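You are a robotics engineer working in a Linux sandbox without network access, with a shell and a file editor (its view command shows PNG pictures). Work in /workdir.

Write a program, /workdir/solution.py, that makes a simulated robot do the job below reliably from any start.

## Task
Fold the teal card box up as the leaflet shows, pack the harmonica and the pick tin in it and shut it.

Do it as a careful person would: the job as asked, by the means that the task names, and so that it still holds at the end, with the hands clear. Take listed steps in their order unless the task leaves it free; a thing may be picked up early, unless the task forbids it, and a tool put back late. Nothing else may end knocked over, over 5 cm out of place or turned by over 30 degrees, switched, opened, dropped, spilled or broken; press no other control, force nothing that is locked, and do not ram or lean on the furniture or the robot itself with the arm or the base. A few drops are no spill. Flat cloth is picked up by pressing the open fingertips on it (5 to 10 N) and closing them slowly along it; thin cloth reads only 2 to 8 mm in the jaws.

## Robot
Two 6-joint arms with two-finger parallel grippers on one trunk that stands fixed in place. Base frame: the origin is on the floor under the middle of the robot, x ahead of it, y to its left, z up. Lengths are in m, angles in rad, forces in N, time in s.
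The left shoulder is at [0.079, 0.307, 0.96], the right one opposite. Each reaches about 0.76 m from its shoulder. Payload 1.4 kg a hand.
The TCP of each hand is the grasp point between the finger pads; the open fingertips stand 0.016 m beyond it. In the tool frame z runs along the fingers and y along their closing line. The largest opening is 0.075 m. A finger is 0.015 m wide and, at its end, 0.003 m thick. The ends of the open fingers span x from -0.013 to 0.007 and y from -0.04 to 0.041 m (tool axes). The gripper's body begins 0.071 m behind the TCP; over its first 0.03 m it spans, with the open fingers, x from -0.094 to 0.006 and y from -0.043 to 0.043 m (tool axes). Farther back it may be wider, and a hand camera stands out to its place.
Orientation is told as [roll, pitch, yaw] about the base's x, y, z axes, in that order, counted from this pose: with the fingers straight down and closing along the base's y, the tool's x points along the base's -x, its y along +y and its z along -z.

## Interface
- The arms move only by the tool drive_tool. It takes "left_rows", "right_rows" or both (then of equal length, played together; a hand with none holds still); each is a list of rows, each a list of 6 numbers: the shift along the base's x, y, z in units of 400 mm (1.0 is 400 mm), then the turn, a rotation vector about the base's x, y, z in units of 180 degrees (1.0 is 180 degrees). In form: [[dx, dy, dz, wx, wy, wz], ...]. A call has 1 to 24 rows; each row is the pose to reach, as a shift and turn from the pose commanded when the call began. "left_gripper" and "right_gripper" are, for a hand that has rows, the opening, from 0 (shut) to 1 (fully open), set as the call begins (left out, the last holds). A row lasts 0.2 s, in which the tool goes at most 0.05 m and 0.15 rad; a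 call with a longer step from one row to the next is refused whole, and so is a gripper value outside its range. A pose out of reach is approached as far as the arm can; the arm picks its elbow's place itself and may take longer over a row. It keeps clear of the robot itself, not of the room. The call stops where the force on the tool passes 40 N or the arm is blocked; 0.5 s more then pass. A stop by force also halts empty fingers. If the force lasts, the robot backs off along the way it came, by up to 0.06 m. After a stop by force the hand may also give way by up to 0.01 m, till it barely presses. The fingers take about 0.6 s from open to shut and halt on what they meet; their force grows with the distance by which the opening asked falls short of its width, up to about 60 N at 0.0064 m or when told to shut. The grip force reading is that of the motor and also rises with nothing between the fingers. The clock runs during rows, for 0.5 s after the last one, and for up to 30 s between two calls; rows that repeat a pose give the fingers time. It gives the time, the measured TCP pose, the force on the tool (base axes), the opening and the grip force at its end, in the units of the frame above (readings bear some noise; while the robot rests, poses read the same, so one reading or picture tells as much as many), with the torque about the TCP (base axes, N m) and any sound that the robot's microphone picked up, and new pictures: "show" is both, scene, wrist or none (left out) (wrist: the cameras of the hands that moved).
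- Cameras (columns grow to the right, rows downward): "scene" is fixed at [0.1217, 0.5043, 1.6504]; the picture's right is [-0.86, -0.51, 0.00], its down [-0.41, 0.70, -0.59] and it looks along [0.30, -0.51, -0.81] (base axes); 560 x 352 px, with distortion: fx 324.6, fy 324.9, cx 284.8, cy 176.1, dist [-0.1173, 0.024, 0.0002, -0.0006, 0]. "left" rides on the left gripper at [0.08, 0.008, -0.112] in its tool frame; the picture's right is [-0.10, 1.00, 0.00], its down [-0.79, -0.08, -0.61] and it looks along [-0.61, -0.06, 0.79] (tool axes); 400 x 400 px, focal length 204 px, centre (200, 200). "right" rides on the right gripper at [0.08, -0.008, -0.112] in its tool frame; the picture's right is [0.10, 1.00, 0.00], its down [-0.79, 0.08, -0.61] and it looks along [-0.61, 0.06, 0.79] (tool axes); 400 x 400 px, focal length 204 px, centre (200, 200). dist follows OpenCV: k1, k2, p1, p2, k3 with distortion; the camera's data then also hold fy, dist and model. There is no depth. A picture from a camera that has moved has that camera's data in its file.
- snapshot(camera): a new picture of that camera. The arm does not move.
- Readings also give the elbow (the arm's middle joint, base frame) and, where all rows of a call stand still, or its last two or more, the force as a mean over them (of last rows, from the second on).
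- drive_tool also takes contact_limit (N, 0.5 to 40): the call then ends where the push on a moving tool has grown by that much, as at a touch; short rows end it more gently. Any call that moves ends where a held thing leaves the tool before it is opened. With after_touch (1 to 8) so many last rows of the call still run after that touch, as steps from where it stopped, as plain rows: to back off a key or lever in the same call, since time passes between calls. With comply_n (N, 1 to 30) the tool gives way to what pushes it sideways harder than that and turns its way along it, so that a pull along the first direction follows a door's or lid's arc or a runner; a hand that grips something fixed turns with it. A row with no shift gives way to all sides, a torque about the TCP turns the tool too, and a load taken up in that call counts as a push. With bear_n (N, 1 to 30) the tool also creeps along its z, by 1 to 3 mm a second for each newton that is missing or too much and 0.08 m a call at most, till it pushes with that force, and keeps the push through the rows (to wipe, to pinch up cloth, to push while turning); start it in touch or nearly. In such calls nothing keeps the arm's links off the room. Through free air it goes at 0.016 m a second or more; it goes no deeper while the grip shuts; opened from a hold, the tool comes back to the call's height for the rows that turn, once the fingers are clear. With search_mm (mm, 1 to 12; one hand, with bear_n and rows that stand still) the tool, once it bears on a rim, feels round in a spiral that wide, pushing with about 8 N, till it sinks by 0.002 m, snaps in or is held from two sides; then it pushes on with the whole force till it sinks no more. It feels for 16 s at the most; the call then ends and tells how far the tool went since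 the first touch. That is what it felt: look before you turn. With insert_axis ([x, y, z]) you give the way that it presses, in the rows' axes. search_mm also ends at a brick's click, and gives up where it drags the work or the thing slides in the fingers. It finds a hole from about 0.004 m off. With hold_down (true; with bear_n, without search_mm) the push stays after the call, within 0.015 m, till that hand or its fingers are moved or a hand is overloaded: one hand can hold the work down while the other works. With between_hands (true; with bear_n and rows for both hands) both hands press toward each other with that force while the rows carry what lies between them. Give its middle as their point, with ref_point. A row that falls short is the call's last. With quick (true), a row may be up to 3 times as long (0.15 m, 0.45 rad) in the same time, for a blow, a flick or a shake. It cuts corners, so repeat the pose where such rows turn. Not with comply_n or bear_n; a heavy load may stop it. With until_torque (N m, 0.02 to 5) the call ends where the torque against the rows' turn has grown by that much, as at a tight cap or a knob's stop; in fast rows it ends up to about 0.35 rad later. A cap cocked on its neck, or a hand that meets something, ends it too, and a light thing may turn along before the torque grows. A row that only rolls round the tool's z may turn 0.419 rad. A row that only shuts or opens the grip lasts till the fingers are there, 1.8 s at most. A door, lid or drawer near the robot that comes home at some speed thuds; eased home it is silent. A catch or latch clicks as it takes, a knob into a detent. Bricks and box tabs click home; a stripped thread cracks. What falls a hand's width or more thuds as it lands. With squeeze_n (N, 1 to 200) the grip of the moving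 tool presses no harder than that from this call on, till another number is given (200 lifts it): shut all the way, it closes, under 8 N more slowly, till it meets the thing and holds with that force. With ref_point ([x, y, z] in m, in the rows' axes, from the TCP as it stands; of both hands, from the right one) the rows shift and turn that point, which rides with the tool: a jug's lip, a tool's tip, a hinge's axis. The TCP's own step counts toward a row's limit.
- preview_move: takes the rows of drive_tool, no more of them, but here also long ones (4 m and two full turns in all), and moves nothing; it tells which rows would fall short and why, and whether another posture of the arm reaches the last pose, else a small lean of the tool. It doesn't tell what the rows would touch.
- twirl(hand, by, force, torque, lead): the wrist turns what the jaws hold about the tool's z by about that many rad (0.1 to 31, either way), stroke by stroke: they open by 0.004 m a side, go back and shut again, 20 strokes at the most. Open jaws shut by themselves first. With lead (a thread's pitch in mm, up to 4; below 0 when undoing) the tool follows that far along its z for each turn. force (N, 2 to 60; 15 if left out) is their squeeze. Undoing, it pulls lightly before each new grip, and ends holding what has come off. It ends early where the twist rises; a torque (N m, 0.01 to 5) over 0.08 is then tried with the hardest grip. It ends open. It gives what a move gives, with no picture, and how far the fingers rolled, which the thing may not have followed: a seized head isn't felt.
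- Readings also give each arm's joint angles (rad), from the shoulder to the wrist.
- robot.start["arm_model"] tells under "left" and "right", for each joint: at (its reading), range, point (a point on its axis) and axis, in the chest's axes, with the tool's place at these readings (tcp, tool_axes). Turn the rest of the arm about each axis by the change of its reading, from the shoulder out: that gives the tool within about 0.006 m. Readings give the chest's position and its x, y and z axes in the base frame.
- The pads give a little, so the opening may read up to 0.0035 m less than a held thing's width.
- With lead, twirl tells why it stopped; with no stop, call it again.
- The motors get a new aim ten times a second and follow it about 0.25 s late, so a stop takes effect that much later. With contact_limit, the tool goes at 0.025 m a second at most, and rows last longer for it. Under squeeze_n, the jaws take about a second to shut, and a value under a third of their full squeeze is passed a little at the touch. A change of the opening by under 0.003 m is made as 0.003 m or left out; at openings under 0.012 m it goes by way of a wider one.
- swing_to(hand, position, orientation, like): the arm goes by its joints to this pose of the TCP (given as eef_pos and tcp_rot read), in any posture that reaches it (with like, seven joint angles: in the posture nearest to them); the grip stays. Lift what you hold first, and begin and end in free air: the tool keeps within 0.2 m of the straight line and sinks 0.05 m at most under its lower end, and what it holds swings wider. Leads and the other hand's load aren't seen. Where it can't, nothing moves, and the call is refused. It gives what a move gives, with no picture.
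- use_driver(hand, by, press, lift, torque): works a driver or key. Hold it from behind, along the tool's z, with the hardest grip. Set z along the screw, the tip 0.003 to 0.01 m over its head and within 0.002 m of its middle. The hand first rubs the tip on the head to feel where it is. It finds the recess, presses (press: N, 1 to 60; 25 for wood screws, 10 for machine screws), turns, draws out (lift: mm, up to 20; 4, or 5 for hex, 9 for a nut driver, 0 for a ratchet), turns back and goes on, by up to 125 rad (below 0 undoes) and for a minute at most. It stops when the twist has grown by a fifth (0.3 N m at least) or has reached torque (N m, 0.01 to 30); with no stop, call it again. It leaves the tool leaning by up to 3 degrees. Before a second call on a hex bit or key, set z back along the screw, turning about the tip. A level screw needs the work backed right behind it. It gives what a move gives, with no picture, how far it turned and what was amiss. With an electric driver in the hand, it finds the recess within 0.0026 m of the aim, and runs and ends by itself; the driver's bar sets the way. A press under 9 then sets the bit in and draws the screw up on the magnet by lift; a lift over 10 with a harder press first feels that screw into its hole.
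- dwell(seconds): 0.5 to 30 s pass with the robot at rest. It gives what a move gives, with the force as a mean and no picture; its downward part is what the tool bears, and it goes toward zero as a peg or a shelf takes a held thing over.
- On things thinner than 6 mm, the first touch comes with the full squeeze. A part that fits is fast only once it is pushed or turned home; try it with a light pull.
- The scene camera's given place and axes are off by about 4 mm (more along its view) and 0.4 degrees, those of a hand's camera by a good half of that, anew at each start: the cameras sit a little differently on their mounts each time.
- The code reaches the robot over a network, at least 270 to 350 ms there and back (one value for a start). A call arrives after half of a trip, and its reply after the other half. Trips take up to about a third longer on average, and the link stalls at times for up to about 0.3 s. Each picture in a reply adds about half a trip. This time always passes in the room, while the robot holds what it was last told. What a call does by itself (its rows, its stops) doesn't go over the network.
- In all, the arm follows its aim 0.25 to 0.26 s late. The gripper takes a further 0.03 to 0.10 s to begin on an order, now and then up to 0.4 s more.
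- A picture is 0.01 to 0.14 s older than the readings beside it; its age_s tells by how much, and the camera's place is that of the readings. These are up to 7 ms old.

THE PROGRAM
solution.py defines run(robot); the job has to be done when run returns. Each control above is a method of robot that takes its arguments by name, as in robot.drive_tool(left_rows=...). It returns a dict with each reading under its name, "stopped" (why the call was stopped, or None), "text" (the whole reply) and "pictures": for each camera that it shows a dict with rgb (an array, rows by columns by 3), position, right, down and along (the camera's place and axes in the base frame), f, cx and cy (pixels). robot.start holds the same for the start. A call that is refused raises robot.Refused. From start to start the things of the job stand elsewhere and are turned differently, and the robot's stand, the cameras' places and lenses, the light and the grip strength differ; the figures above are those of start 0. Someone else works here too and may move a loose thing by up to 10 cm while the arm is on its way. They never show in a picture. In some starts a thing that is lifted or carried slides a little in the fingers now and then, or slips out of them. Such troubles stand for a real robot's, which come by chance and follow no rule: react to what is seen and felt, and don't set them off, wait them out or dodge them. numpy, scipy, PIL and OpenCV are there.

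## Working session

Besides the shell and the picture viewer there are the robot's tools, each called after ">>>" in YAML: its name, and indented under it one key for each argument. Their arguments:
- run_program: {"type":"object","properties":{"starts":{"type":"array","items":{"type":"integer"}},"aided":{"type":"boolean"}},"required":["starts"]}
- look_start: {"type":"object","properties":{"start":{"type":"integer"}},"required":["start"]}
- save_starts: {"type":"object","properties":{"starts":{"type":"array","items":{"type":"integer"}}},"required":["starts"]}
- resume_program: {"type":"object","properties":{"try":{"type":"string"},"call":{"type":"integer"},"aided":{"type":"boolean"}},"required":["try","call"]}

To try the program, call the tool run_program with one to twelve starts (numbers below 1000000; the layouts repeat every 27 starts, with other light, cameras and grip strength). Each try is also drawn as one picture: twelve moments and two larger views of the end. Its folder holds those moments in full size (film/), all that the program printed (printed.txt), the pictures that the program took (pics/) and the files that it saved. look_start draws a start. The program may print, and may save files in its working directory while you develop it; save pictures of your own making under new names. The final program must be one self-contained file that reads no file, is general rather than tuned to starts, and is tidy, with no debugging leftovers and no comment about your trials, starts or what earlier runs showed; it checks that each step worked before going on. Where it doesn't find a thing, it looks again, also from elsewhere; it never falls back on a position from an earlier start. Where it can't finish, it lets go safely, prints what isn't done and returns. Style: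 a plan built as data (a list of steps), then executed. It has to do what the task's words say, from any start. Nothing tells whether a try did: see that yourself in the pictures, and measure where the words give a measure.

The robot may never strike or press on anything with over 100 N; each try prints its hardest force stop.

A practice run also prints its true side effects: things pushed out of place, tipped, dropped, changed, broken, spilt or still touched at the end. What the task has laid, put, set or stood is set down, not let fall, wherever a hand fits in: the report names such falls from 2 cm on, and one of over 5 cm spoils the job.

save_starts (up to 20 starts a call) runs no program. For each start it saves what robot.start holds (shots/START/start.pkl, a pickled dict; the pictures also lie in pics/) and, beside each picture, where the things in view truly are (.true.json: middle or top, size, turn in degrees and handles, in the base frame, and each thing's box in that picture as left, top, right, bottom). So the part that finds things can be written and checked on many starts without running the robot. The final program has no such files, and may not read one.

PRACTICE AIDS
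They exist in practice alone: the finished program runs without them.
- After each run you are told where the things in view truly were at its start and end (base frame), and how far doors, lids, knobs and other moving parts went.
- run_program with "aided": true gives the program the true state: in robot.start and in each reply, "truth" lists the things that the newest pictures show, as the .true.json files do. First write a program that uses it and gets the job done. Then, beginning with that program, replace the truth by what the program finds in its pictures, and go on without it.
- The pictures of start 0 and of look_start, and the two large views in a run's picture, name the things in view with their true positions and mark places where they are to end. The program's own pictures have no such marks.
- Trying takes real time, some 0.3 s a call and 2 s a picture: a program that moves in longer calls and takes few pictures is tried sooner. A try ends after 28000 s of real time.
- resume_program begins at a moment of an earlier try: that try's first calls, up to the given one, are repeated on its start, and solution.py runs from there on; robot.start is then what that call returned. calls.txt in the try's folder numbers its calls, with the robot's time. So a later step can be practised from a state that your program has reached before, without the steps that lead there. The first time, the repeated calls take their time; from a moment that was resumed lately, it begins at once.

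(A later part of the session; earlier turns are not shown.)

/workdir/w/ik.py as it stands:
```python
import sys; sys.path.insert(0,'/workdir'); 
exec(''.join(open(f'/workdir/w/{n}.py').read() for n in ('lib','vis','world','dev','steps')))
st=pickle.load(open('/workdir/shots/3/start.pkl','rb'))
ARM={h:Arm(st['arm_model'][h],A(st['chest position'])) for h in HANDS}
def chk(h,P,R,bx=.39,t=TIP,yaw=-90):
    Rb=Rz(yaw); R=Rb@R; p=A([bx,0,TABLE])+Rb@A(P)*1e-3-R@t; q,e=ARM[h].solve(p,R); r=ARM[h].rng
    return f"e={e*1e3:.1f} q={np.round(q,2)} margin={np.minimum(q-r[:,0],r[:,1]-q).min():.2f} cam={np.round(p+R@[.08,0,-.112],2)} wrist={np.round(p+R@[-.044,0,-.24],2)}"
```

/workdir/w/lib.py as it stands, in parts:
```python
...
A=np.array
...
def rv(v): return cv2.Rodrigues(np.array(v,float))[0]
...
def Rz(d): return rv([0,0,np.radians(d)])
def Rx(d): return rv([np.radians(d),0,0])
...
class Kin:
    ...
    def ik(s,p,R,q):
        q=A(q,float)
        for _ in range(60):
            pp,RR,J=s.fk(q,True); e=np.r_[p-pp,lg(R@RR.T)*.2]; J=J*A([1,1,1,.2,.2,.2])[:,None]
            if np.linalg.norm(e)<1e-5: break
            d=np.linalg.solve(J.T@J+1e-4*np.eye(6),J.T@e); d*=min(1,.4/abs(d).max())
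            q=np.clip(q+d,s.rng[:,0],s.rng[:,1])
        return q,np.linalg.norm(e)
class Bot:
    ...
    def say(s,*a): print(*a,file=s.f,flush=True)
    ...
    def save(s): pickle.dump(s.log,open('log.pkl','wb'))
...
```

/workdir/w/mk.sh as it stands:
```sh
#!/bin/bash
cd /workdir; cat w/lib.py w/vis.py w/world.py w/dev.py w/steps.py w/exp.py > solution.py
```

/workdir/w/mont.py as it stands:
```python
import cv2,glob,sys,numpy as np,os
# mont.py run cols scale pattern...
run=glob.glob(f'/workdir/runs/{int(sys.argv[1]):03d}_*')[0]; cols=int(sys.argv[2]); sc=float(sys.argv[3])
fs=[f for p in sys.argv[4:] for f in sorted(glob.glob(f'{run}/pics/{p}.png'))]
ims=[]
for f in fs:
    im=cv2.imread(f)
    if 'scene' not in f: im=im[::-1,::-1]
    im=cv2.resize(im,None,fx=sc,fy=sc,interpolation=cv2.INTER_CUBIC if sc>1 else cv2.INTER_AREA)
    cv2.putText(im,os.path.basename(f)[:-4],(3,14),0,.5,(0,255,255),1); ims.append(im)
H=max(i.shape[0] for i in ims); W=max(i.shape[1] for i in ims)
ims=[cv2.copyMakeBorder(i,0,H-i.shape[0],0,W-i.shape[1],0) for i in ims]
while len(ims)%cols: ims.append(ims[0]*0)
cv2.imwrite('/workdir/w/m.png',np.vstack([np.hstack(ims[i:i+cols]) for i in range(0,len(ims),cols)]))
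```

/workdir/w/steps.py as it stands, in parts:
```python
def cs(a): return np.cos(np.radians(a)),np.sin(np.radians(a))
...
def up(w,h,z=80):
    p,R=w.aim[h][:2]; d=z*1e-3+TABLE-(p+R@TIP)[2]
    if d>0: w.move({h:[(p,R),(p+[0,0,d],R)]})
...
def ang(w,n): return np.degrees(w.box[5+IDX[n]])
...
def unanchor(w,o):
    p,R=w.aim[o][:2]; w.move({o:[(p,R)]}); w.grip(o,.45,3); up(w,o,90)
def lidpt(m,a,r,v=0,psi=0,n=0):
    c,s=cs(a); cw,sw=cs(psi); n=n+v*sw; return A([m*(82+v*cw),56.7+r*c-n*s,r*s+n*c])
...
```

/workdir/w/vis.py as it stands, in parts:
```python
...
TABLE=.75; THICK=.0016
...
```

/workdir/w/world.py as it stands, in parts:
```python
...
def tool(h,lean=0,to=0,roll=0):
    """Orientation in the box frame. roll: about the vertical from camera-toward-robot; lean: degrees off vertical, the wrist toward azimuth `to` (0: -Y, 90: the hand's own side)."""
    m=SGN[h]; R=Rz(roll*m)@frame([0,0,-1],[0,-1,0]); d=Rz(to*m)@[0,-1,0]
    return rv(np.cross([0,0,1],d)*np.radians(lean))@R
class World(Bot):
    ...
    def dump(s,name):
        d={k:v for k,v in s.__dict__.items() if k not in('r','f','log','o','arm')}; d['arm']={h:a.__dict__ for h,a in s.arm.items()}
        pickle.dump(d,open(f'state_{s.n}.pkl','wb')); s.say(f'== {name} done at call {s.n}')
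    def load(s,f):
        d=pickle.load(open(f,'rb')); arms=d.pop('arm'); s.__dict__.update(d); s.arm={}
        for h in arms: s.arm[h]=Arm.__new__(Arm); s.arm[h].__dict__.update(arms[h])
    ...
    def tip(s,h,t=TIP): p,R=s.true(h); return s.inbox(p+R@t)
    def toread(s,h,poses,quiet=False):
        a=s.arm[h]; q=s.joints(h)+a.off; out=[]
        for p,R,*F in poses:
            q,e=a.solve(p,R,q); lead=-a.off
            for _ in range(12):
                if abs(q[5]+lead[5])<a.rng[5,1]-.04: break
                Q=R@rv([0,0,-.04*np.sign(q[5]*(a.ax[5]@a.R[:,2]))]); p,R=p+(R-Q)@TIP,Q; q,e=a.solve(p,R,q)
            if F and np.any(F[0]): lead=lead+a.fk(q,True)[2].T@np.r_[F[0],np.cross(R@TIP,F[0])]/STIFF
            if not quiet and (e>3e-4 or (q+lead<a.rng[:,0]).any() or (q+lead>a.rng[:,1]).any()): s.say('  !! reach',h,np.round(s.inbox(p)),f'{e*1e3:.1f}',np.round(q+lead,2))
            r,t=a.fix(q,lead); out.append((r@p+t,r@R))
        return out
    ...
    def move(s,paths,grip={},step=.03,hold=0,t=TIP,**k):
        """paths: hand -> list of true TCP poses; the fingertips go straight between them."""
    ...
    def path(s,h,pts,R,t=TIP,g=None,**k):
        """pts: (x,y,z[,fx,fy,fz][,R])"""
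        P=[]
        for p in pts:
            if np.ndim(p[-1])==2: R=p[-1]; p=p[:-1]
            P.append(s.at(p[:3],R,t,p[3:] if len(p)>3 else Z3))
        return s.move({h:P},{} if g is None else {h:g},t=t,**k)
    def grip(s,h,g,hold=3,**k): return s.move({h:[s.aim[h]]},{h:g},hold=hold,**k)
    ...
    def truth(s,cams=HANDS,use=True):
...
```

>>> resume_program:
  try: "041_start3"
  call: 241
  aided: true

```text
start 3: the program ran to its end; ended at 485 s after 59 calls; force stops 0; side effects: gift box front is still touched; gift box inner is still touched; picture: runs/043_start3/film.png
truly, at the start (base frame, m): teal card box middle [0.485, -0.059, 0.751], turned -90.0 degrees; harmonica middle [0.492, 0.273, 0.76], turned 141.0 degrees; teal card box inside top [0.487, -0.059, 0.753], turned -90.0 degrees; pick tin middle [0.522, -0.254, 0.759], turned -83.0 degrees; teal card box right front ear middle [0.402, -0.168, 0.751], turned to -0.0 degrees (shut 90.0, open 0.0); red plug middle [0.612, -0.483, 0.757], turned 90.0 degrees; red plug middle [0.612, -0.441, 0.757], turned 90.0 degrees; green plug middle [0.612, -0.524, 0.757], turned 90.0 degrees; green plug middle [0.612, -0.566, 0.757], turned 90.0 degrees
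truly, at the end (base frame, m): teal card box middle [0.395, -0.043, 0.752], turned -86.0 degrees; harmonica middle [0.492, 0.273, 0.76], turned 141.0 degrees; teal card box inside top [0.396, -0.043, 0.754], turned -86.0 degrees; pick tin middle [0.522, -0.254, 0.759], turned -83.0 degrees; teal card box right front ear middle [0.346, -0.104, 0.775], turned to 89.6 degrees (shut 90.0, open 0.0); teal card box right side middle [0.401, -0.129, 0.776], turned to 89.5 degrees (shut 90.0, open 0.0); teal card box wall top middle [0.341, -0.047, 0.798], turned to 90.8 degrees (shut 90.0, open 0.0); teal card box front wall middle [0.338, -0.047, 0.775], turned to 89.5 degrees (shut 90.0, open 0.0); teal card box left lid wing middle [0.504, 0.05, 0.836], turned to 83.5 degrees (shut 90.0, open 0.0); teal card box right back ear middle [0.454, -0.099, 0.777], turned to 85.9 degrees (shut 90.0, open 0.0); teal card box lid flap middle [0.57, -0.029, 0.873], turned to 0.5 degrees (shut 90.0, open 0.0); teal card box back wall middle [0.468, -0.037, 0.77], turned to 44.0 degrees (shut 90.0, open 0.0); teal card box lid middle [0.521, -0.033, 0.823], turned to 0.4 degrees (shut 90.0, open 0.0); teal card box left side middle [0.388, 0.044, 0.776], turned to 89.3 degrees (shut 90.0, open 0.0); teal card box left back ear middle [0.445, 0.022, 0.777], turned to 86.0 degrees (shut 90.0, open 0.0); teal card box right lid wing middle [0.517, -0.118, 0.836], turned to 82.7 degrees (shut 90.0, open 0.0)
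truly, parts that move: teal card box right front ear turns from 90 (shut) to 0 (open) degrees: -0 at the start, -0 to 89.6 on the way, 89.6 at the end; teal card box left side turns from 90 (shut) to 0 (open) degrees: 89.3 at the start, 89.3 to 89.4 on the way, 89.3 at the end; teal card box right side turns from 90 (shut) to 0 (open) degrees: 90 at the start, 89.5 to 90 on the way, 89.5 at the end; teal card box left back ear turns from 90 (shut) to 0 (open) degrees: 85.4 at the start, 85.3 to 89.6 on the way, 86 at the end; teal card box right back ear turns from 90 (shut) to 0 (open) degrees: 84.1 at the start, 84.1 to 89.6 on the way, 85.9 at the end; teal card box wall top turns from 90 (shut) to 0 (open) degrees: 91 at the start, 90.3 to 91.2 on the way, 90.8 at the end; teal card box inner wall turns from 90 (shut) to 0 (open) degrees: 88.2 at the start, 88.2 to 89.9 on the way, 89.8 at the end; teal card box front wall turns from 90 (shut) to 0 (open) degrees: 89.4 at the start, 89.4 to 90.3 on the way, 89.5 at the end
```

```bash
cd /workdir; w/L
```

```text
/workdir/runs/043_start3
#242 r 129,-1,120 e -1,-1,0 F -1,-4,-1 w30.0 
#243 l -90,-31,110 e 0,-1,0 F -2,-3,-1 w30.1 
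#244 l -55,-51,28 e -1,2,2 F -1,-2,2 w34.1 
#245 l -55,-52,28 e -1,2,2 F -0,0,2 w8.8 
#246 l -57,-51,26 e 18,17,23 F 0,-2,6 w8.7 
   T ls=89 wt=91 fw=90 iw=90 lbe=85 rs=90 bw=26 rbe=84 rfe=90 ([0.398, -0.041, 0.751], -86.0, 0)
== anchored done at call 248
#249 r 110,162,43 e 1,2,4 F -0,-0,2 w60.0 
   T ls=89 wt=91 fw=90 iw=90 lbe=85 rbe=84 bw=26 rs=90 ([0.398, -0.041, 0.751], -86.0, 0)
#251 r 109,19,110 e -1,8,-1 F 1,-2,-0 w60.1 
   T rlw=4 ls=89 wt=91 fw=90 iw=90 rs=90 lbe=90 rbe=90 l=8 bw=89 ([0.398, -0.041, 0.752], -86.0, 0)
#253 r 109,30,112 e -1,5,1 F 1,-6,-2 w41.2 
#254 r 109,37,113 e -1,3,2 F 0,-3,-0 w22.3 
#255 r 109,46,113 e -0,4,2 F -1,-2,-1 w6.6 
   T rlw=4 ls=89 wt=91 fw=90 iw=89 lbe=90 rs=90 rbe=90 l=6 bw=90 ([0.397, -0.041, 0.752], -86.0, 1)
== raised done at call 256
#257 r 111,55,114 e -0,4,1 F -1,-3,-0 w6.6 
  !! hands 20 5 [-152.  -11.  -91.]
#258 r 70,36,114 e 6,7,2 F 3,-2,-0 w6.2 
   T rlw=115 ls=89 wt=91 fw=90 l=2 lf=-5 rbe=89 lbe=89 rs=90 bw=84 ([0.396, -0.042, 0.752], -87.0, 1)
  !! hands 24 0 [-114.   61. -123.]
#260 r 59,45,114 e 2,6,1 F 6,-6,-2 w6.8 
   T rlw=140 ls=89 l=3 wt=91 fw=90 iw=89 lf=-11 rbe=89 lbe=89 bw=84 rs=90 ([0.396, -0.042, 0.752], -87.0, 1)
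  !! hands 24 0 [-114.   61. -123.]
#262 r 59,45,115 e 2,6,1 F 2,-1,0 w6.8 
   T rlw=140 ls=89 l=3 wt=91 fw=90 iw=89 lf=-11 rbe=89 lbe=89 bw=84 rs=90 ([0.396, -0.042, 0.752], -87.0, 1)
  !! hands 20 0 [-158.   -7.  -90.]
#264 r 85,22,109 e 1,-1,-2 F -1,-1,-2 w9.6 
   T ls=89 wt=91 fw=90 rs=90 lbe=86 rbe=86 rlw=83 rfe=90 bw=42 ([0.396, -0.042, 0.752], -87.0, 0)
#266 r 84,40,116 e -0,-1,2 F 1,-2,-1 w22.6 
#267 r 84,97,168 e 1,-1,1 F 1,-7,-2 w37.6 
   T ls=89 wt=91 fw=90 rlw=83 lbe=86 bw=42 rs=90 rbe=86 ([0.396, -0.042, 0.751], -87.0, 0)
== wing done at call 268
#269 l -53,-57,29 e 0,0,3 F -2,-1,-1 w8.7 
#270 l -52,-56,29 e 1,1,3 F 0,1,-0 w33.7 
#271 l -55,-56,86 e -1,1,-4 F 2,0,-4 w33.7 
#272 l -127,17,150 e 3,-3,-0 F 0,2,-1 w33.7 
#273 r 120,-30,149 e -0,0,-1 F 0,5,1 w37.6 
   T rs=90 ls=89 lbe=86 wt=90 rbe=86 rlw=83 iw=89 fw=89 bw=42 ([0.396, -0.042, 0.751], -86.0, 0)
#276 r 56,-52,27 e 2,1,1 F -0,-0,5 w33.6 
#277 r 56,-52,27 e 2,1,1 F -1,-1,-0 w8.7 
#278 r 57,-53,26 e -9,14,16 F 1,2,10 w8.7 
   T rs=90 wt=91 iw=90 fw=90 rbe=86 bw=42 ls=89 lbe=86 rlw=83 ([0.397, -0.043, 0.752], -86.0, 0)
#281 l -108,139,73 e 1,-0,3 F 1,3,2 w59.7 
   T rs=90 wt=91 iw=90 fw=90 rbe=86 lbe=86 bw=42 ls=89 rlw=83 ([0.396, -0.043, 0.752], -86.0, 0)
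#283 l -112,19,109 e -1,7,-1 F -2,-4,-2 w59.8 
   T llw=4 rs=90 wt=91 iw=90 fw=90 rbe=90 ls=89 rlw=83 lbe=90 l=5 bw=90 ([0.396, -0.043, 0.752], -86.0, 1)
#285 l -109,29,114 e 1,3,3 F -3,-6,-1 w40.8 
#286 l -109,39,114 e 2,4,3 F -4,-7,-2 w22.9 
#287 l -109,47,114 e 1,5,3 F -1,-1,-0 w7.9 
   T llw=3 rs=90 wt=91 iw=90 fw=90 rbe=90 rlw=83 lbe=89 ls=89 l=6 bw=88 ([0.396, -0.043, 0.752], -86.0, 1)
#289 l -109,54,114 e 2,2,2 F -0,-2,-0 w5.9 
  !! hands 16 5 [-144.   15.  -87.]
#290 l -70,36,115 e -5,6,2 F -5,-2,-1 w6.2 
   T llw=119 rs=90 wt=91 fw=90 l=2 lf=-8 lbe=89 rbe=89 ls=89 rlw=83 bw=83 ([0.395, -0.043, 0.753], -86.0, 1)
  !! hands 21 0 [-110.  -48. -121.]
  !! reach left [-48.  42. 128.] 8.4 [0.74 1.   0.72 1.55 1.98 1.94]
#292 l -62,44,115 e -5,4,2 F -5,-4,-2 w6.6 
   T llw=140 rs=90 l=2 wt=91 iw=90 fw=90 lf=-12 lbe=89 rbe=89 bw=83 ls=89 rlw=83 ([0.395, -0.043, 0.753], -85.0, 1)
  !! hands 21 0 [-110.  -48. -121.]
  !! reach left [-47.  43. 128.] 8.4 [0.74 1.   0.72 1.55 1.98 1.94]
  !! reach left [-47.  43. 128.] 8.4 [0.74 1.   0.72 1.55 1.98 1.94]
  !! reach left [-47.  43. 128.] 8.4 [0.74 1.   0.72 1.55 1.98 1.94]
  !! reach left [-47.  43. 128.] 8.4 [0.74 1.   0.72 1.55 1.98 1.94]
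  !! reach left [-47.  43. 128.] 8.4 [0.74 1.   0.72 1.55 1.98 1.94]
  !! reach left [-47.  43. 128.] 8.4 [0.74 1.   0.72 1.55 1.98 1.94]
  !! reach left [-47.  43. 128.] 8.4 [0.74 1.   0.72 1.55 1.98 1.94]
  !! reach left [-47.  43. 128.] 8.4 [0.74 1.   0.72 1.55 1.98 1.94]
  !! reach left [-47.  43. 128.] 8.4 [0.74 1.   0.72 1.55 1.98 1.94]
  !! reach left [-47.  43. 128.] 8.4 [0.74 1.   0.72 1.55 1.98 1.94]
  !! reach left [-47.  43. 128.] 8.4 [0.74 1.   0.72 1.55 1.98 1.94]
  !! reach left [-47.  43. 128.] 8.4 [0.74 1.   0.72 1.55 1.98 1.94]
  !! reach left [-47.  43. 128.] 8.4 [0.74 1.   0.72 1.55 1.98 1.94]
#294 l -61,46,116 e -5,5,2 F -3,-1,-1 w6.6 
   T llw=141 rs=90 l=2 wt=91 iw=90 fw=90 lf=-12 lbe=89 rbe=89 bw=83 ls=89 rlw=83 ([0.395, -0.043, 0.753], -85.0, 1)
  !! hands 17 0 [-144.   17.  -88.]
#296 l -85,21,109 e -1,-2,-3 F 6,5,1 w9.3 
   T rs=90 wt=91 fw=90 ls=89 lbe=86 rbe=86 llw=84 lfe=90 bw=44 rlw=83 ([0.395, -0.043, 0.752], -85.0, 1)
#298 l -86,41,116 e -2,-0,1 F -6,-5,-1 w22.3 
#299 l -85,93,169 e -1,-4,2 F 1,-0,-0 w37.3 
   T rs=90 wt=91 fw=90 llw=84 rbe=86 bw=44 ls=89 lbe=86 rlw=83 ([0.395, -0.043, 0.752], -86.0, 1)
== wing2 done at call 300
```

```bash
cd /workdir; cat >> w/steps.py <<'E'
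def carry(w,o,x,y,yaw):
    p,R=w.aim[o][:2]; c=A([*w.box[:2],TABLE]); r=rv([0,0,np.radians(yaw)-w.box[5]]); p2=r@(p-c)+[x,y,TABLE]
    w.move({o:[(p,R),(p+[0,0,.003],R),(p2+[0,0,.003],r@R),(p2,r@R,A([0,0,-6.]))]},step=.02); w.box[[0,1,5]]=x,y,np.radians(yaw)
def flap(w,h,end=115,X=30):
    m=SGN[h]; a0=ang(w,'bw'); g=.8; T=lambda g:A([-.002,-m*g*.0375,.016]); t=T(g); up(w,h,170)
    def hook(a,F,d=22,dy=0):
        P=lidpt(m,a,188); c,s=cs(a); return (m*X,P[1]+dy,P[2]-d,0,-F*s,F*c,Rx(np.interp(a,(45,80),(10,0)))@tool(h,35,90,90))
    w.path(h,[hook(a0,0,-30,16),hook(a0,0,22,16)],None,t,g=g); w.truth([h])
    w.path(h,[hook(a,1) for a in np.linspace(a0+5,86,4)],None,t,step=.02); w.truth([h])
    for g in (.55,.3,0): w.path(h,[hook(86,1)],None,T(g),g=g)
    def pose(a,phi,f=16):
        c,s=cs(phi); P=lidpt(m,a,150+f*c,n=f*s); return (m*X,P[1],P[2],Rx(a-90+phi)@tool(h,35,90,90))
    w.path(h,[pose(np.interp(p,(0,80),(86,55)),p) for p in np.linspace(0,end,6)],None,hold=6); w.truth([h])
    w.path(h,[pose(48,p) for p in (90,60)],None); w.grip(h,.3); w.truth([h])
    w.path(h,[pose(48,60,70)],None); w.truth([h])
def shut(w,h):
    o=OTHER[h]; m=SGN[h]; X=m*20; a0=ang(w,'bw'); up(w,h,170); R=Rx(8)@tool(h,28,90,0); t=A([.006,0,.016])
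    def hook(a,F,d=18,dy=0):
        P=lidpt(m,a,150); c,s=cs(a); return (X,P[1]+dy+3,P[2]-d,0,-F*s,F*c)
    def over(b,F,u=84):
        c,s=cs(b); return (X,56.7-u*c+s,47.3+u*s+c,0,-F*s,-F*c)
    w.path(h,[hook(a0,0,-45,16),hook(a0,0,18,16)],R,t,g=0); w.truth([h])
    w.path(h,[hook(a,1.5) for a in np.linspace(a0+5,90,4)],R,t,step=.02); w.truth([h])
    for b in (75,60,50,42):
        w.path(h,[over(b,3.5)],R,t,step=.015); w.truth([h])
    w.dump('over')
    unanchor(w,o); w.truth()
E
cat > w/exp.py <<'E'
def run(robot):
    w=World(robot); w.load('/workdir/runs/043_start3/state_300.pkl')
    carry(w,'right',.36,0,-90); w.truth()
    flap(w,'left'); w.dump('flap')
    shut(w,'left')
    w.save()
E
w/mk.sh; sed -i 's/if not quiet and (e>3e-4/if not quiet and len(out)%4==0 and (e>3e-4/' w/world.py; w/mk.sh
```

```text
(no output)
```

>>> resume_program:
  try: "043_start3"
  call: 300
  aided: true

```text
start 3: the program crashed; ended at 519 s after 19 calls; force stops 0; side effects: gift box front is still touched; gift box inner is still touched; picture: runs/044_start3/film.png
truly, at the start (base frame, m): teal card box middle [0.485, -0.059, 0.751], turned -90.0 degrees; harmonica middle [0.492, 0.273, 0.76], turned 141.0 degrees; teal card box inside top [0.487, -0.059, 0.753], turned -90.0 degrees; pick tin middle [0.522, -0.254, 0.759], turned -83.0 degrees; teal card box right front ear middle [0.402, -0.168, 0.751], turned to -0.0 degrees (shut 90.0, open 0.0); red plug middle [0.612, -0.483, 0.757], turned 90.0 degrees; red plug middle [0.612, -0.441, 0.757], turned 90.0 degrees; green plug middle [0.612, -0.524, 0.757], turned 90.0 degrees; green plug middle [0.612, -0.566, 0.757], turned 90.0 degrees
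truly, at the end (base frame, m): teal card box middle [0.36, -0.003, 0.751], turned -91.0 degrees; teal card box inside top [0.362, -0.003, 0.753], turned -91.0 degrees; pick tin middle [0.522, -0.254, 0.759], turned -83.0 degrees; teal card box lid flap middle [0.514, -0.005, 0.879], turned to 58.5 degrees (shut 90.0, open 0.0); teal card box right side middle [0.359, -0.089, 0.775], turned to 89.4 degrees (shut 90.0, open 0.0); teal card box wall top middle [0.307, -0.002, 0.798], turned to 90.9 degrees (shut 90.0, open 0.0); teal card box inner wall middle [0.31, -0.002, 0.775], turned to 89.7 degrees (shut 90.0, open 0.0); teal card box front wall middle [0.303, -0.002, 0.775], turned to 89.5 degrees (shut 90.0, open 0.0); teal card box right back ear middle [0.414, -0.064, 0.775], turned to 86.1 degrees (shut 90.0, open 0.0); teal card box lid middle [0.484, -0.005, 0.823], turned to 0.9 degrees (shut 90.0, open 0.0); teal card box left lid wing middle [0.475, 0.079, 0.837], turned to 83.5 degrees (shut 90.0, open 0.0); teal card box back wall middle [0.433, -0.004, 0.769], turned to 46.3 degrees (shut 90.0, open 0.0); teal card box right lid wing middle [0.473, -0.089, 0.837], turned to 82.7 degrees (shut 90.0, open 0.0); teal card box left side middle [0.361, 0.084, 0.775], turned to 89.3 degrees (shut 90.0, open 0.0); teal card box left back ear middle [0.416, 0.057, 0.775], turned to 86.0 degrees (shut 90.0, open 0.0); box leaflet middle [0.923, -0.022, 0.883], turned -89.0 degrees
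truly, parts that move: teal card box right front ear turns from 90 (shut) to 0 (open) degrees: -0 at the start, -0 to 89.6 on the way, 89.6 at the end; teal card box left side turns from 90 (shut) to 0 (open) degrees: 89.3 at the start, 89.3 to 89.4 on the way, 89.3 at the end; teal card box right side turns from 90 (shut) to 0 (open) degrees: 90 at the start, 89.4 to 90 on the way, 89.4 at the end; teal card box left back ear turns from 90 (shut) to 0 (open) degrees: 85.4 at the start, 85.3 to 89.6 on the way, 86 at the end; teal card box right back ear turns from 90 (shut) to 0 (open) degrees: 84.1 at the start, 84.1 to 89.6 on the way, 86.1 at the end; teal card box wall top turns from 90 (shut) to 0 (open) degrees: 91 at the start, 90.3 to 91.2 on the way, 90.9 at the end; teal card box inner wall turns from 90 (shut) to 0 (open) degrees: 88.2 at the start, 88.2 to 89.9 on the way, 89.7 at the end; teal card box front wall turns from 90 (shut) to 0 (open) degrees: 89.4 at the start, 89.4 to 90.3 on the way, 89.5 at the end
Traceback (most recent call last):
  File "solution.py", line 612, in run
    shut(w,'left')
    ~~~~^^^^^^^^^^
  File "solution.py", line 602, in shut
    w.path(h,[hook(a0,0,-45,16),hook(a0,0,18,16)],R,t,g=0); w.truth([h])
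    ~~~~~~^^^^^^^^^^^^^^^^^^^^^^^^^^^^^^^^^^^^^^^^^^^^^^^^
  File "solution.py", line 360, in path
    return s.move({h:P},{} if g is None else {h:g},t=t,**k)
           ~~~~~~^^^^^^^^^^^^^^^^^^^^^^^^^^^^^^^^^^^^^^^^^^
  File "solution.py", line 448, in move
    return _move(s,paths,grip,**k)
  File "solution.py", line 353, in move
    return s.rows({h:s.toread(h,v+[v[-1]]*hold) for h,v in out.items()},grip,**k)
           ~~~~~~^^^^^^^^^^^^^^^^^^^^^^^^^^^^^^^^^^^^^^^^^^^^^^^^^^^^^^^^^^^^^^^^
  File "solution.py", line 82, in rows
    if 'out of reach' in o['text']: s.save(); raise RuntimeError('stopped')
                                              ^^^^^^^^^^^^^^^^^^^^^^^^^^^^^
RuntimeError: stopped
```

```bash
cd /workdir; w/L
```

```text
/workdir/runs/044_start3
#301 r 7,-90,27 e -13,14,18 F 1,-2,8 w8.7 
   T rs=90 wt=91 iw=90 fw=90 llw=84 rbe=86 bw=44 ls=89 lbe=86 rlw=83 rfe=90 ([0.36, -0.003, 0.751], -91.0, 0)
#304 l -54,126,170 e 0,-5,-0 F 1,1,1 w37.3 
#305 l -32,178,106 e -2,-1,3 F -0,-1,1 w60.3 
   T rfe=90 rs=90 wt=91 iw=90 fw=90 llw=84 rbe=86 rlw=83 bw=44 lbe=86 ([0.36, -0.003, 0.751], -91.0, 0)
#307 l -31,36,166 e -0,3,2 F 2,6,2 w60.4 
   T rfe=90 rs=90 wt=91 iw=90 fw=90 llw=84 l=5 rbe=89 rlw=83 bw=83 lbe=89 ([0.36, -0.003, 0.751], -91.0, 0)
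#309 l -31,43,165 e -1,1,1 F -0,-2,-0 w41.4 
#310 l -31,53,165 e -1,1,0 F 1,-1,-0 w22.4 
#311 l -30,64,165 e -0,2,1 F -0,-2,1 w2.2 
  !! hands 27 5 [-186.  -34.  -97.]
#312 l -33,126,125 e -3,-1,-0 F 1,-0,1 w2.0 
   T rfe=90 lf=113 llw=84 rs=89 l=5 wt=91 iw=90 fw=90 rbe=86 lbe=86 bw=51 rlw=83 ([0.36, -0.003, 0.751], -91.0, 0)
#314 l -30,150,128 e -1,-2,1 F 1,3,1 w2.0 
#315 l -30,150,128 e 0,-2,1 F -0,-0,1 w22.0 
   T rfe=90 lf=58 rs=89 wt=91 iw=90 fw=90 llw=84 rbe=86 rlw=83 bw=46 lbe=86 ([0.36, -0.003, 0.752], -91.0, 0)
#317 l -33,136,172 e -3,1,-6 F -3,-7,-2 w22.0 
   T rfe=90 rs=89 wt=91 iw=90 fw=90 lf=58 rbe=86 llw=84 bw=46 rlw=83 ls=89 ([0.36, -0.003, 0.752], -91.0, 0)
== flap done at call 318
  !! reach left [-28. 183. 168.] 17.3 [0.39 1.32 0.03 1.45 1.17 0.4 ]
#319 l -21,175,162 e -2,-13,70 F -1,-2,-1 w0.0  left hand out of reach, approached as far as the arm can: row 11 (row 11: the arm can't take that pose from this posture; short by 0.005 m and 0.105 rad
           ~~~~~~^^^^^^^^^^^^^^^^^^^^^^^^^^^^^^^^^^^^^^^^^^
  File "solution.py", line 448, in move
    return _move(s,paths,grip,**k)
  File "solution.py", line 353, in move
    return s.rows({h:s.toread(h,v+[v[-1]]*hold) for h,v in out.items()},grip,**k)
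           ~~~~~~^^^^^^^^^^^^^^^^^^^^^^^^^^^^^^^^^^^^^^^^^^^^^^^^^^^^^^^^^^^^^^^^
  File "solution.py", line 82, in rows
    if 'out of reach' in o['text']: s.save(); raise RuntimeError('stopped')
```

```bash
cd /workdir; python3 - <<'E'
s=open('w/steps.py').read()
i=s.index('def shut')
s=s[:i]+'''def shut(w,h):
    o=OTHER[h]; m=SGN[h]; X=m*25; a0=ang(w,'bw'); up(w,h,170); O=lambda a:Rx(a)@tool(h,28,90,0); t=A([.006,0,.016])
    def hook(a,F,d=18,dy=0):
        P=lidpt(m,a,150); c,s=cs(a); return (X,P[1]+dy+3,P[2]-d,0,-F*s,F*c,O(np.interp(a,(45,80),(14,0))))
    def over(b,F,u=84):
        c,s=cs(b); return (X,56.7-u*c+s,47.3+u*s+c,0,-F*s,-F*c,O(0))
    w.path(h,[hook(a0,0,-50,10)[:6]+(O(28),),hook(a0,0,-10,16)[:6]+(O(20),),hook(a0,0,18,14)],None,t,g=0); w.truth([h])
    w.path(h,[hook(a,1.5) for a in np.linspace(a0+5,90,4)],None,t,step=.02); w.truth([h])
    for b in (75,60,50,42):
        w.path(h,[over(b,3.5)],None,t,step=.015); w.truth([h])
    w.dump('over')
'''
open('w/steps.py','w').write(s)
E
cat > w/exp.py <<'E'
def run(robot):
    w=World(robot); w.load('/workdir/runs/044_start3/state_318.pkl')
    shut(w,'left'); w.truth(['right','scene'])
    w.save()
E
w/mk.sh
```

```text
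(no output)
```

>>> resume_program:
  try: "044_start3"
  call: 318
  aided: true

```text
start 3: the program ran to its end; ended at 531 s after 14 calls; force stops 0; side effects: gift box front is still touched; gift box inner is still touched; gift box lid is still touched; gift box flap is still touched; picture: runs/045_start3/film.png
truly, at the start (base frame, m): teal card box middle [0.485, -0.059, 0.751], turned -90.0 degrees; harmonica middle [0.492, 0.273, 0.76], turned 141.0 degrees; teal card box inside top [0.487, -0.059, 0.753], turned -90.0 degrees; pick tin middle [0.522, -0.254, 0.759], turned -83.0 degrees; teal card box right front ear middle [0.402, -0.168, 0.751], turned to -0.0 degrees (shut 90.0, open 0.0); red plug middle [0.612, -0.483, 0.757], turned 90.0 degrees; red plug middle [0.612, -0.441, 0.757], turned 90.0 degrees; green plug middle [0.612, -0.524, 0.757], turned 90.0 degrees; green plug middle [0.612, -0.566, 0.757], turned 90.0 degrees
truly, at the end (base frame, m): teal card box middle [0.357, -0.001, 0.752], turned -89.0 degrees; harmonica middle [0.492, 0.273, 0.76], turned 141.0 degrees; teal card box inside top [0.359, -0.001, 0.753], turned -89.0 degrees; pick tin middle [0.522, -0.254, 0.759], turned -83.0 degrees; teal card box right front ear middle [0.305, -0.059, 0.775], turned to 89.6 degrees (shut 90.0, open 0.0); teal card box lid middle [0.395, 0.0, 0.847], turned to 19.8 degrees (shut 90.0, open 0.0); teal card box lid flap middle [0.358, -0.001, 0.901], turned to 53.5 degrees (shut 90.0, open 0.0); teal card box right side middle [0.358, -0.087, 0.775], turned to 89.4 degrees (shut 90.0, open 0.0); teal card box left lid wing middle [0.377, 0.084, 0.844], turned to 83.4 degrees (shut 90.0, open 0.0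); teal card box wall top middle [0.303, -0.001, 0.798], turned to 90.8 degrees (shut 90.0, open 0.0); teal card box front wall middle [0.3, -0.001, 0.775], turned to 89.5 degrees (shut 90.0, open 0.0); teal card box right lid wing middle [0.379, -0.084, 0.844], turned to 82.7 degrees (shut 90.0, open 0.0); teal card box right back ear middle [0.411, -0.06, 0.776], turned to 90.1 degrees (shut 90.0, open 0.0); teal card box left back ear middle [0.409, 0.061, 0.776], turned to 90.1 degrees (shut 90.0, open 0.0); teal card box back wall middle [0.413, 0.0, 0.776], turned to 90.6 degrees (shut 90.0, open 0.0); teal card box left side middle [0.356, 0.086, 0.775], turned to 89.3 degrees (shut 90.0, open 0.0)
truly, parts that move: teal card box right front ear turns from 90 (shut) to 0 (open) degrees: -0 at the start, -0 to 89.8 on the way, 89.6 at the end; teal card box right side turns from 90 (shut) to 0 (open) degrees: 89.5 at the start, 89.4 to 89.5 on the way, 89.4 at the end; teal card box wall top turns from 90 (shut) to 0 (open) degrees: 90.8 at the start, 90.8 to 90.9 on the way, 90.8 at the end; teal card box front wall turns from 90 (shut) to 0 (open) degrees: 89.5 at the start, 89.5 to 90.3 on the way, 89.5 at the end; teal card box left lid wing turns from 90 (shut) to 0 (open) degrees: 83.5 at the start, 83.4 to 83.5 on the way, 83.4 at the end; teal card box right back ear turns from 90 (shut) to 0 (open) degrees: 85.9 at the start, 85.8 to 90.1 on the way, 90.1 at the end; teal card box lid flap turns from 90 (shut) to 0 (open) degrees: 0.5 at the start, 0.1 to 113.4 on the way, 53.5 at the end; teal card box back wall turns from 90 (shut) to 0 (open) degrees: 44 at the start, 43.9 to 90.6 on the way, 90.6 at the end
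```

```bash
cd /workdir; w/L;  python3 w/mont.py 45 4 .9 '*'
```

```text
/workdir/runs/045_start3
#319 l -26,182,91 e -1,-3,-1 F -4,-12,-1 w0.0 
   T rfe=90 lf=58 rs=89 wt=91 fw=90 llw=84 rbe=86 rlw=83 bw=46 lbe=86 ls=89 ([0.36, -0.003, 0.751], -91.0, 0)
#321 l -27,61,128 e -2,4,-3 F 1,3,-0 w0.0 
   T rfe=90 lf=58 l=5 rs=89 wt=91 iw=90 fw=90 llw=83 rbe=89 rlw=83 lbe=89 bw=88 ([0.36, -0.003, 0.752], -91.0, 0)
#323 l -26,36,125 e 1,15,1 F 2,9,1 w0.0 
   T rfe=90 lf=58 l=18 rs=89 wt=91 iw=90 fw=90 llw=83 rlw=83 rbe=90 lbe=90 bw=91 ([0.36, -0.003, 0.752], -91.0, 1)
#325 l -27,34,118 e 3,31,6 F 2,10,2 w0.0 
   T rfe=90 l=18 lf=57 rs=89 llw=83 wt=91 iw=90 fw=90 rlw=83 rbe=90 lbe=90 bw=91 ([0.359, -0.002, 0.752], -90.0, 1)
#327 l -25,33,115 e 6,40,13 F 0,9,2 w0.0 
   T rfe=90 l=20 lf=54 rs=89 llw=83 wt=91 iw=90 fw=90 rlw=83 rbe=90 lbe=90 bw=91 ([0.358, -0.001, 0.752], -89.0, 0)
#329 l -23,34,113 e 9,48,19 F -1,9,4 w0.0 
   T rfe=90 l=20 lf=54 rs=89 llw=83 wt=91 fw=90 rlw=83 rbe=90 lbe=90 bw=91 ls=89 ([0.357, -0.001, 0.752], -89.0, 0)
== over done at call 330
   T rfe=90 l=20 lf=54 rs=89 llw=83 wt=91 fw=90 rlw=83 rbe=90 lbe=90 bw=91 ls=89 ([0.357, -0.001, 0.752], -89.0, 0)
```

View /workdir/w/m.png

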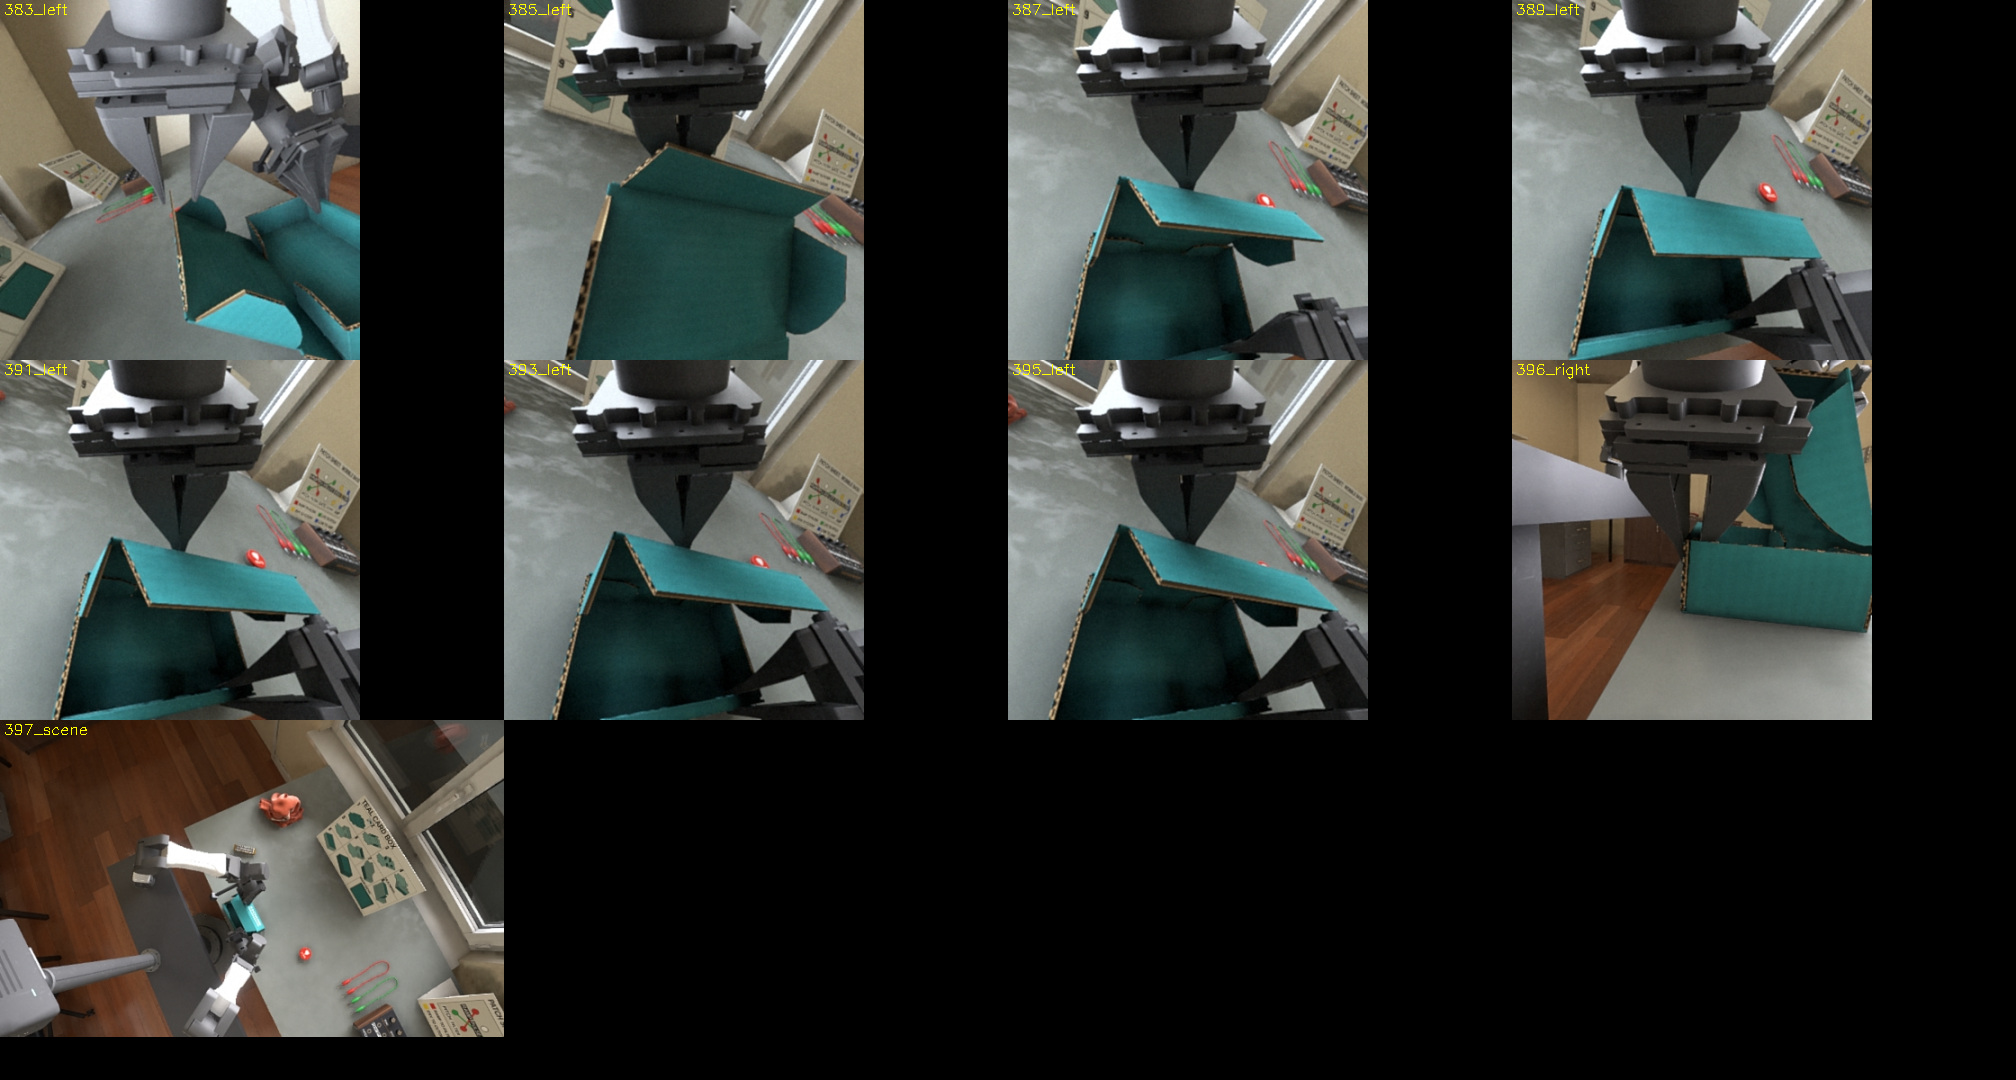

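```bash
cd /workdir; python3 - <<'E'
s=open('w/steps.py').read()
i=s.index('def shut')
s=s[:i]+'''def side_anchor(w,o,lean=52,Y=-32):
    m=SGN[o]; R=Rx(lean)@tool(o); up(w,o,90)
    w.path(o,[(m*86.5,Y,90),(m*86.5,Y,26)],R,g=.4); w.grip(o,0,4)
def shut(w):
    h,o='left','right'; O=lambda a:Rz(-90)@tool(h,a,90,0); a0=ang(w,'bw'); X=10
    T=lambda g:A([-.002,-(g*.0375+.003),.016]); t=T(0)
    def back(a,F,n=0):
        P=lidpt(1,a,118,n=-n); c,s=cs(a); return (X,P[1],P[2],0,-F*s,F*c,O(np.interp(a,(45,90),(48,25))))
    def over(b,F,u=70):
        c,s=cs(b); return (X,56.7-u*c+s,47.3+u*s+c,0,-F*s,-F*c,O(np.interp(b,(25,60),(30,20))))
    up(w,h,190); w.path(h,[(X,230,190,O(40)),(X,230,90,O(48)),back(a0,0,15)],None,t,g=0); w.truth([h])
    w.path(h,[back(a,1.5) for a in np.linspace(a0+5,90,4)],None,t,step=.02); w.truth([h])
    w.dump('upright')
    for b in (75,60,50,42):
        w.path(h,[over(b,4)],None,t,step=.015); w.truth([h]); w.say('   tip',np.round(w.tip(h,t)))
    w.dump('over')
'''
open('w/steps.py','w').write(s)
E
cat > w/exp.py <<'E'
def run(robot):
    w=World(robot); w.load('/workdir/runs/044_start3/state_318.pkl')
    w.path('left',[(-60,100,200),(-150,50,200)],tool('left',30,80,45))
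    carry(w,'right',.44,-.03,-90); unanchor(w,'right'); w.path('right',[(110,-30,110)],tool('right',35,45,45)); w.truth()
    side_anchor(w,'right')
    for k in range(1,4): carry(w,'right',.44-.07*k/3,-.03-.02*k/3,-90+30*k)
    w.truth(); w.dump('turned')
    shut(w); w.truth(['right','scene'])
    w.save()
E
w/mk.sh; python3 - <<'E'
exec(open('/workdir/w/ik.py').read())
R=Rz(-90)@tool('left',30,90,0); print(R@[0,1,0],R@[0,0,1],R@[1,0,0])
E
```

```text
[-0.     0.866 -0.5  ] [ 0.    -0.5   -0.866] [-1. -0. -0.]
```

>>> resume_program:
  try: "044_start3"
  call: 318
  aided: true

```text
start 3: the program ran to its end; ended at 559 s after 29 calls; force stops 0; side effects: gift box lid is still touched; gift box right side is still touched; gift box flap is still touched; picture: runs/046_start3/film.png
truly, at the start (base frame, m): teal card box middle [0.485, -0.059, 0.751], turned -90.0 degrees; harmonica middle [0.492, 0.273, 0.76], turned 141.0 degrees; teal card box inside top [0.487, -0.059, 0.753], turned -90.0 degrees; pick tin middle [0.522, -0.254, 0.759], turned -83.0 degrees; teal card box right front ear middle [0.402, -0.168, 0.751], turned to -0.0 degrees (shut 90.0, open 0.0); red plug middle [0.612, -0.483, 0.757], turned 90.0 degrees; red plug middle [0.612, -0.441, 0.757], turned 90.0 degrees; green plug middle [0.612, -0.524, 0.757], turned 90.0 degrees; green plug middle [0.612, -0.566, 0.757], turned 90.0 degrees
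truly, at the end (base frame, m): teal card box middle [0.38, -0.06, 0.751], turned -1.0 degrees; harmonica middle [0.492, 0.273, 0.76], turned 141.0 degrees; pick tin middle [0.522, -0.254, 0.759], turned -83.0 degrees; teal card box lid middle [0.381, -0.024, 0.846], turned to 23.1 degrees (shut 90.0, open 0.0); teal card box right side middle [0.466, -0.061, 0.775], turned to 91.6 degrees (shut 90.0, open 0.0); teal card box lid flap middle [0.38, -0.064, 0.895], turned to 58.5 degrees (shut 90.0, open 0.0); teal card box right lid wing middle [0.464, -0.042, 0.841], turned to 82.6 degrees (shut 90.0, open 0.0); teal card box wall top middle [0.379, -0.113, 0.799], turned to 90.3 degrees (shut 90.0, open 0.0); teal card box front wall middle [0.379, -0.116, 0.775], turned to 89.4 degrees (shut 90.0, open 0.0); teal card box back wall middle [0.381, -0.003, 0.775], turned to 90.5 degrees (shut 90.0, open 0.0); teal card box left lid wing middle [0.296, -0.039, 0.841], turned to 83.4 degrees (shut 90.0, open 0.0); teal card box left side middle [0.293, -0.058, 0.775], turned to 89.3 degrees (shut 90.0, open 0.0); red plug middle [0.612, -0.441, 0.757], turned 90.0 degrees; red plug middle [0.612, -0.483, 0.757], turned 90.0 degrees
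truly, parts that move: teal card box right front ear turns from 90 (shut) to 0 (open) degrees: -0 at the start, -0 to 89.6 on the way, 89.6 at the end; teal card box right side turns from 90 (shut) to 0 (open) degrees: 89.4 at the start, 89.4 to 91.6 on the way, 91.6 at the end; teal card box wall top turns from 90 (shut) to 0 (open) degrees: 90.9 at the start, 90 to 90.9 on the way, 90.3 at the end; teal card box inner wall turns from 90 (shut) to 0 (open) degrees: 89.7 at the start, 88.8 to 89.7 on the way, 88.8 at the end; teal card box front wall turns from 90 (shut) to 0 (open) degrees: 89.5 at the start, 89.4 to 90 on the way, 89.4 at the end; teal card box lid flap turns from 90 (shut) to 0 (open) degrees: 58.5 at the start, 58.4 to 58.5 on the way, 58.5 at the end; teal card box right back ear turns from 90 (shut) to 0 (open) degrees: 86.1 at the start, 85.8 to 88 on the way, 88 at the end; teal card box left lid wing turns from 90 (shut) to 0 (open) degrees: 83.5 at the start, 83.4 to 83.5 on the way, 83.4 at the end
```

```bash
cd /workdir; w/L;  python3 w/mont.py 46 5 .8 '*'
```

```text
/workdir/runs/046_start3
#319 l -148,50,196 e 2,-0,-4 F 2,6,1 w22.0 
#320 r 78,26,26 e -13,11,19 F -1,-4,9 w8.7 
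#321 r 51,-52,28 e 0,-1,2 F -0,-2,1 w8.7 
#322 r 52,-51,27 e 1,1,1 F -0,-1,2 w33.7 
#323 r 52,-52,85 e 1,-1,-5 F -0,1,-2 w33.7 
#324 r 109,-32,108 e -1,-2,-2 F -1,6,-1 w33.7 
   T rs=89 wt=90 rbe=86 fw=89 rlw=83 bw=45 ls=89 llw=83 lbe=86 lf=58 rfe=90 ([0.439, -0.026, 0.751], -89.0, 0)
#327 r 82,-23,38 e -5,8,12 F 1,-1,4 w29.7 
#328 r 82,-23,37 e -4,9,11 F 0,-0,3 w2.0 
#329 r 99,-3,35 e -17,38,40 F 2,-3,15 w2.0 
#330 r 88,-1,35 e 5,35,37 F -0,-2,11 w2.0 
#331 r 82,3,36 e 15,23,35 F 1,-0,9 w2.0 
   T rfe=90 rs=92 wt=90 iw=89 fw=89 rbe=88 lf=58 bw=44 lfe=90 rlw=83 lbe=86 ls=89 llw=83 ([0.381, -0.058, 0.751], -1.0, 0)
== turned done at call 333
#334 l 9,153,72 e -1,-0,3 F -1,1,0 w0.0 
   T lf=58 rs=92 wt=90 rlw=83 iw=89 fw=89 llw=83 bw=44 lfe=90 ls=89 ([0.381, -0.058, 0.751], -1.0, 0)
#336 l 8,56,120 e -3,4,-0 F -4,4,2 w0.0 
   T lf=58 l=5 rs=92 wt=90 rlw=83 iw=89 fw=89 llw=83 bw=88 lbe=90 lfe=90 ls=89 ([0.38, -0.058, 0.751], -1.0, 0)
== upright done at call 337
#338 l 9,33,117 e -2,9,-2 F -4,5,0 w0.0 
   T l=19 lf=58 rs=92 rlw=83 wt=90 fw=89 llw=83 bw=91 ls=89 ([0.38, -0.058, 0.751], -1.0, 0)
   tip [  8.  30. 118.]
  !! hands 27 0 [-181.  -21.  -95.]
#340 l 9,28,110 e -0,17,4 F -3,5,1 w0.0 
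   T l=23 rs=92 lf=58 rlw=83 wt=90 fw=89 llw=83 bw=90 ls=89 ([0.38, -0.059, 0.751], -1.0, 0)
   tip [  9.  27. 112.]
  !! hands 25 0 [-171.  -21.  -91.]
#342 l 9,29,110 e 0,23,13 F 1,4,8 w0.0 
   T l=23 rs=92 lf=58 rlw=83 wt=90 fw=89 llw=83 bw=90 ls=89 ([0.38, -0.059, 0.751], -1.0, 0)
   tip [  9.  26. 111.]
  !! hands 26 0 [-163.  -22.  -85.]
#344 l 9,30,103 e 1,28,17 F 1,7,10 w0.0 
   T l=23 rs=92 lf=58 rlw=83 wt=90 fw=89 bw=90 llw=83 ls=89 ([0.38, -0.059, 0.751], -1.0, 0)
   tip [  9.  28. 104.]
== over done at call 345
   T l=23 rs=92 lf=58 rlw=83 wt=90 fw=89 bw=90 llw=83 ls=89 ([0.38, -0.06, 0.751], -1.0, 0)
```

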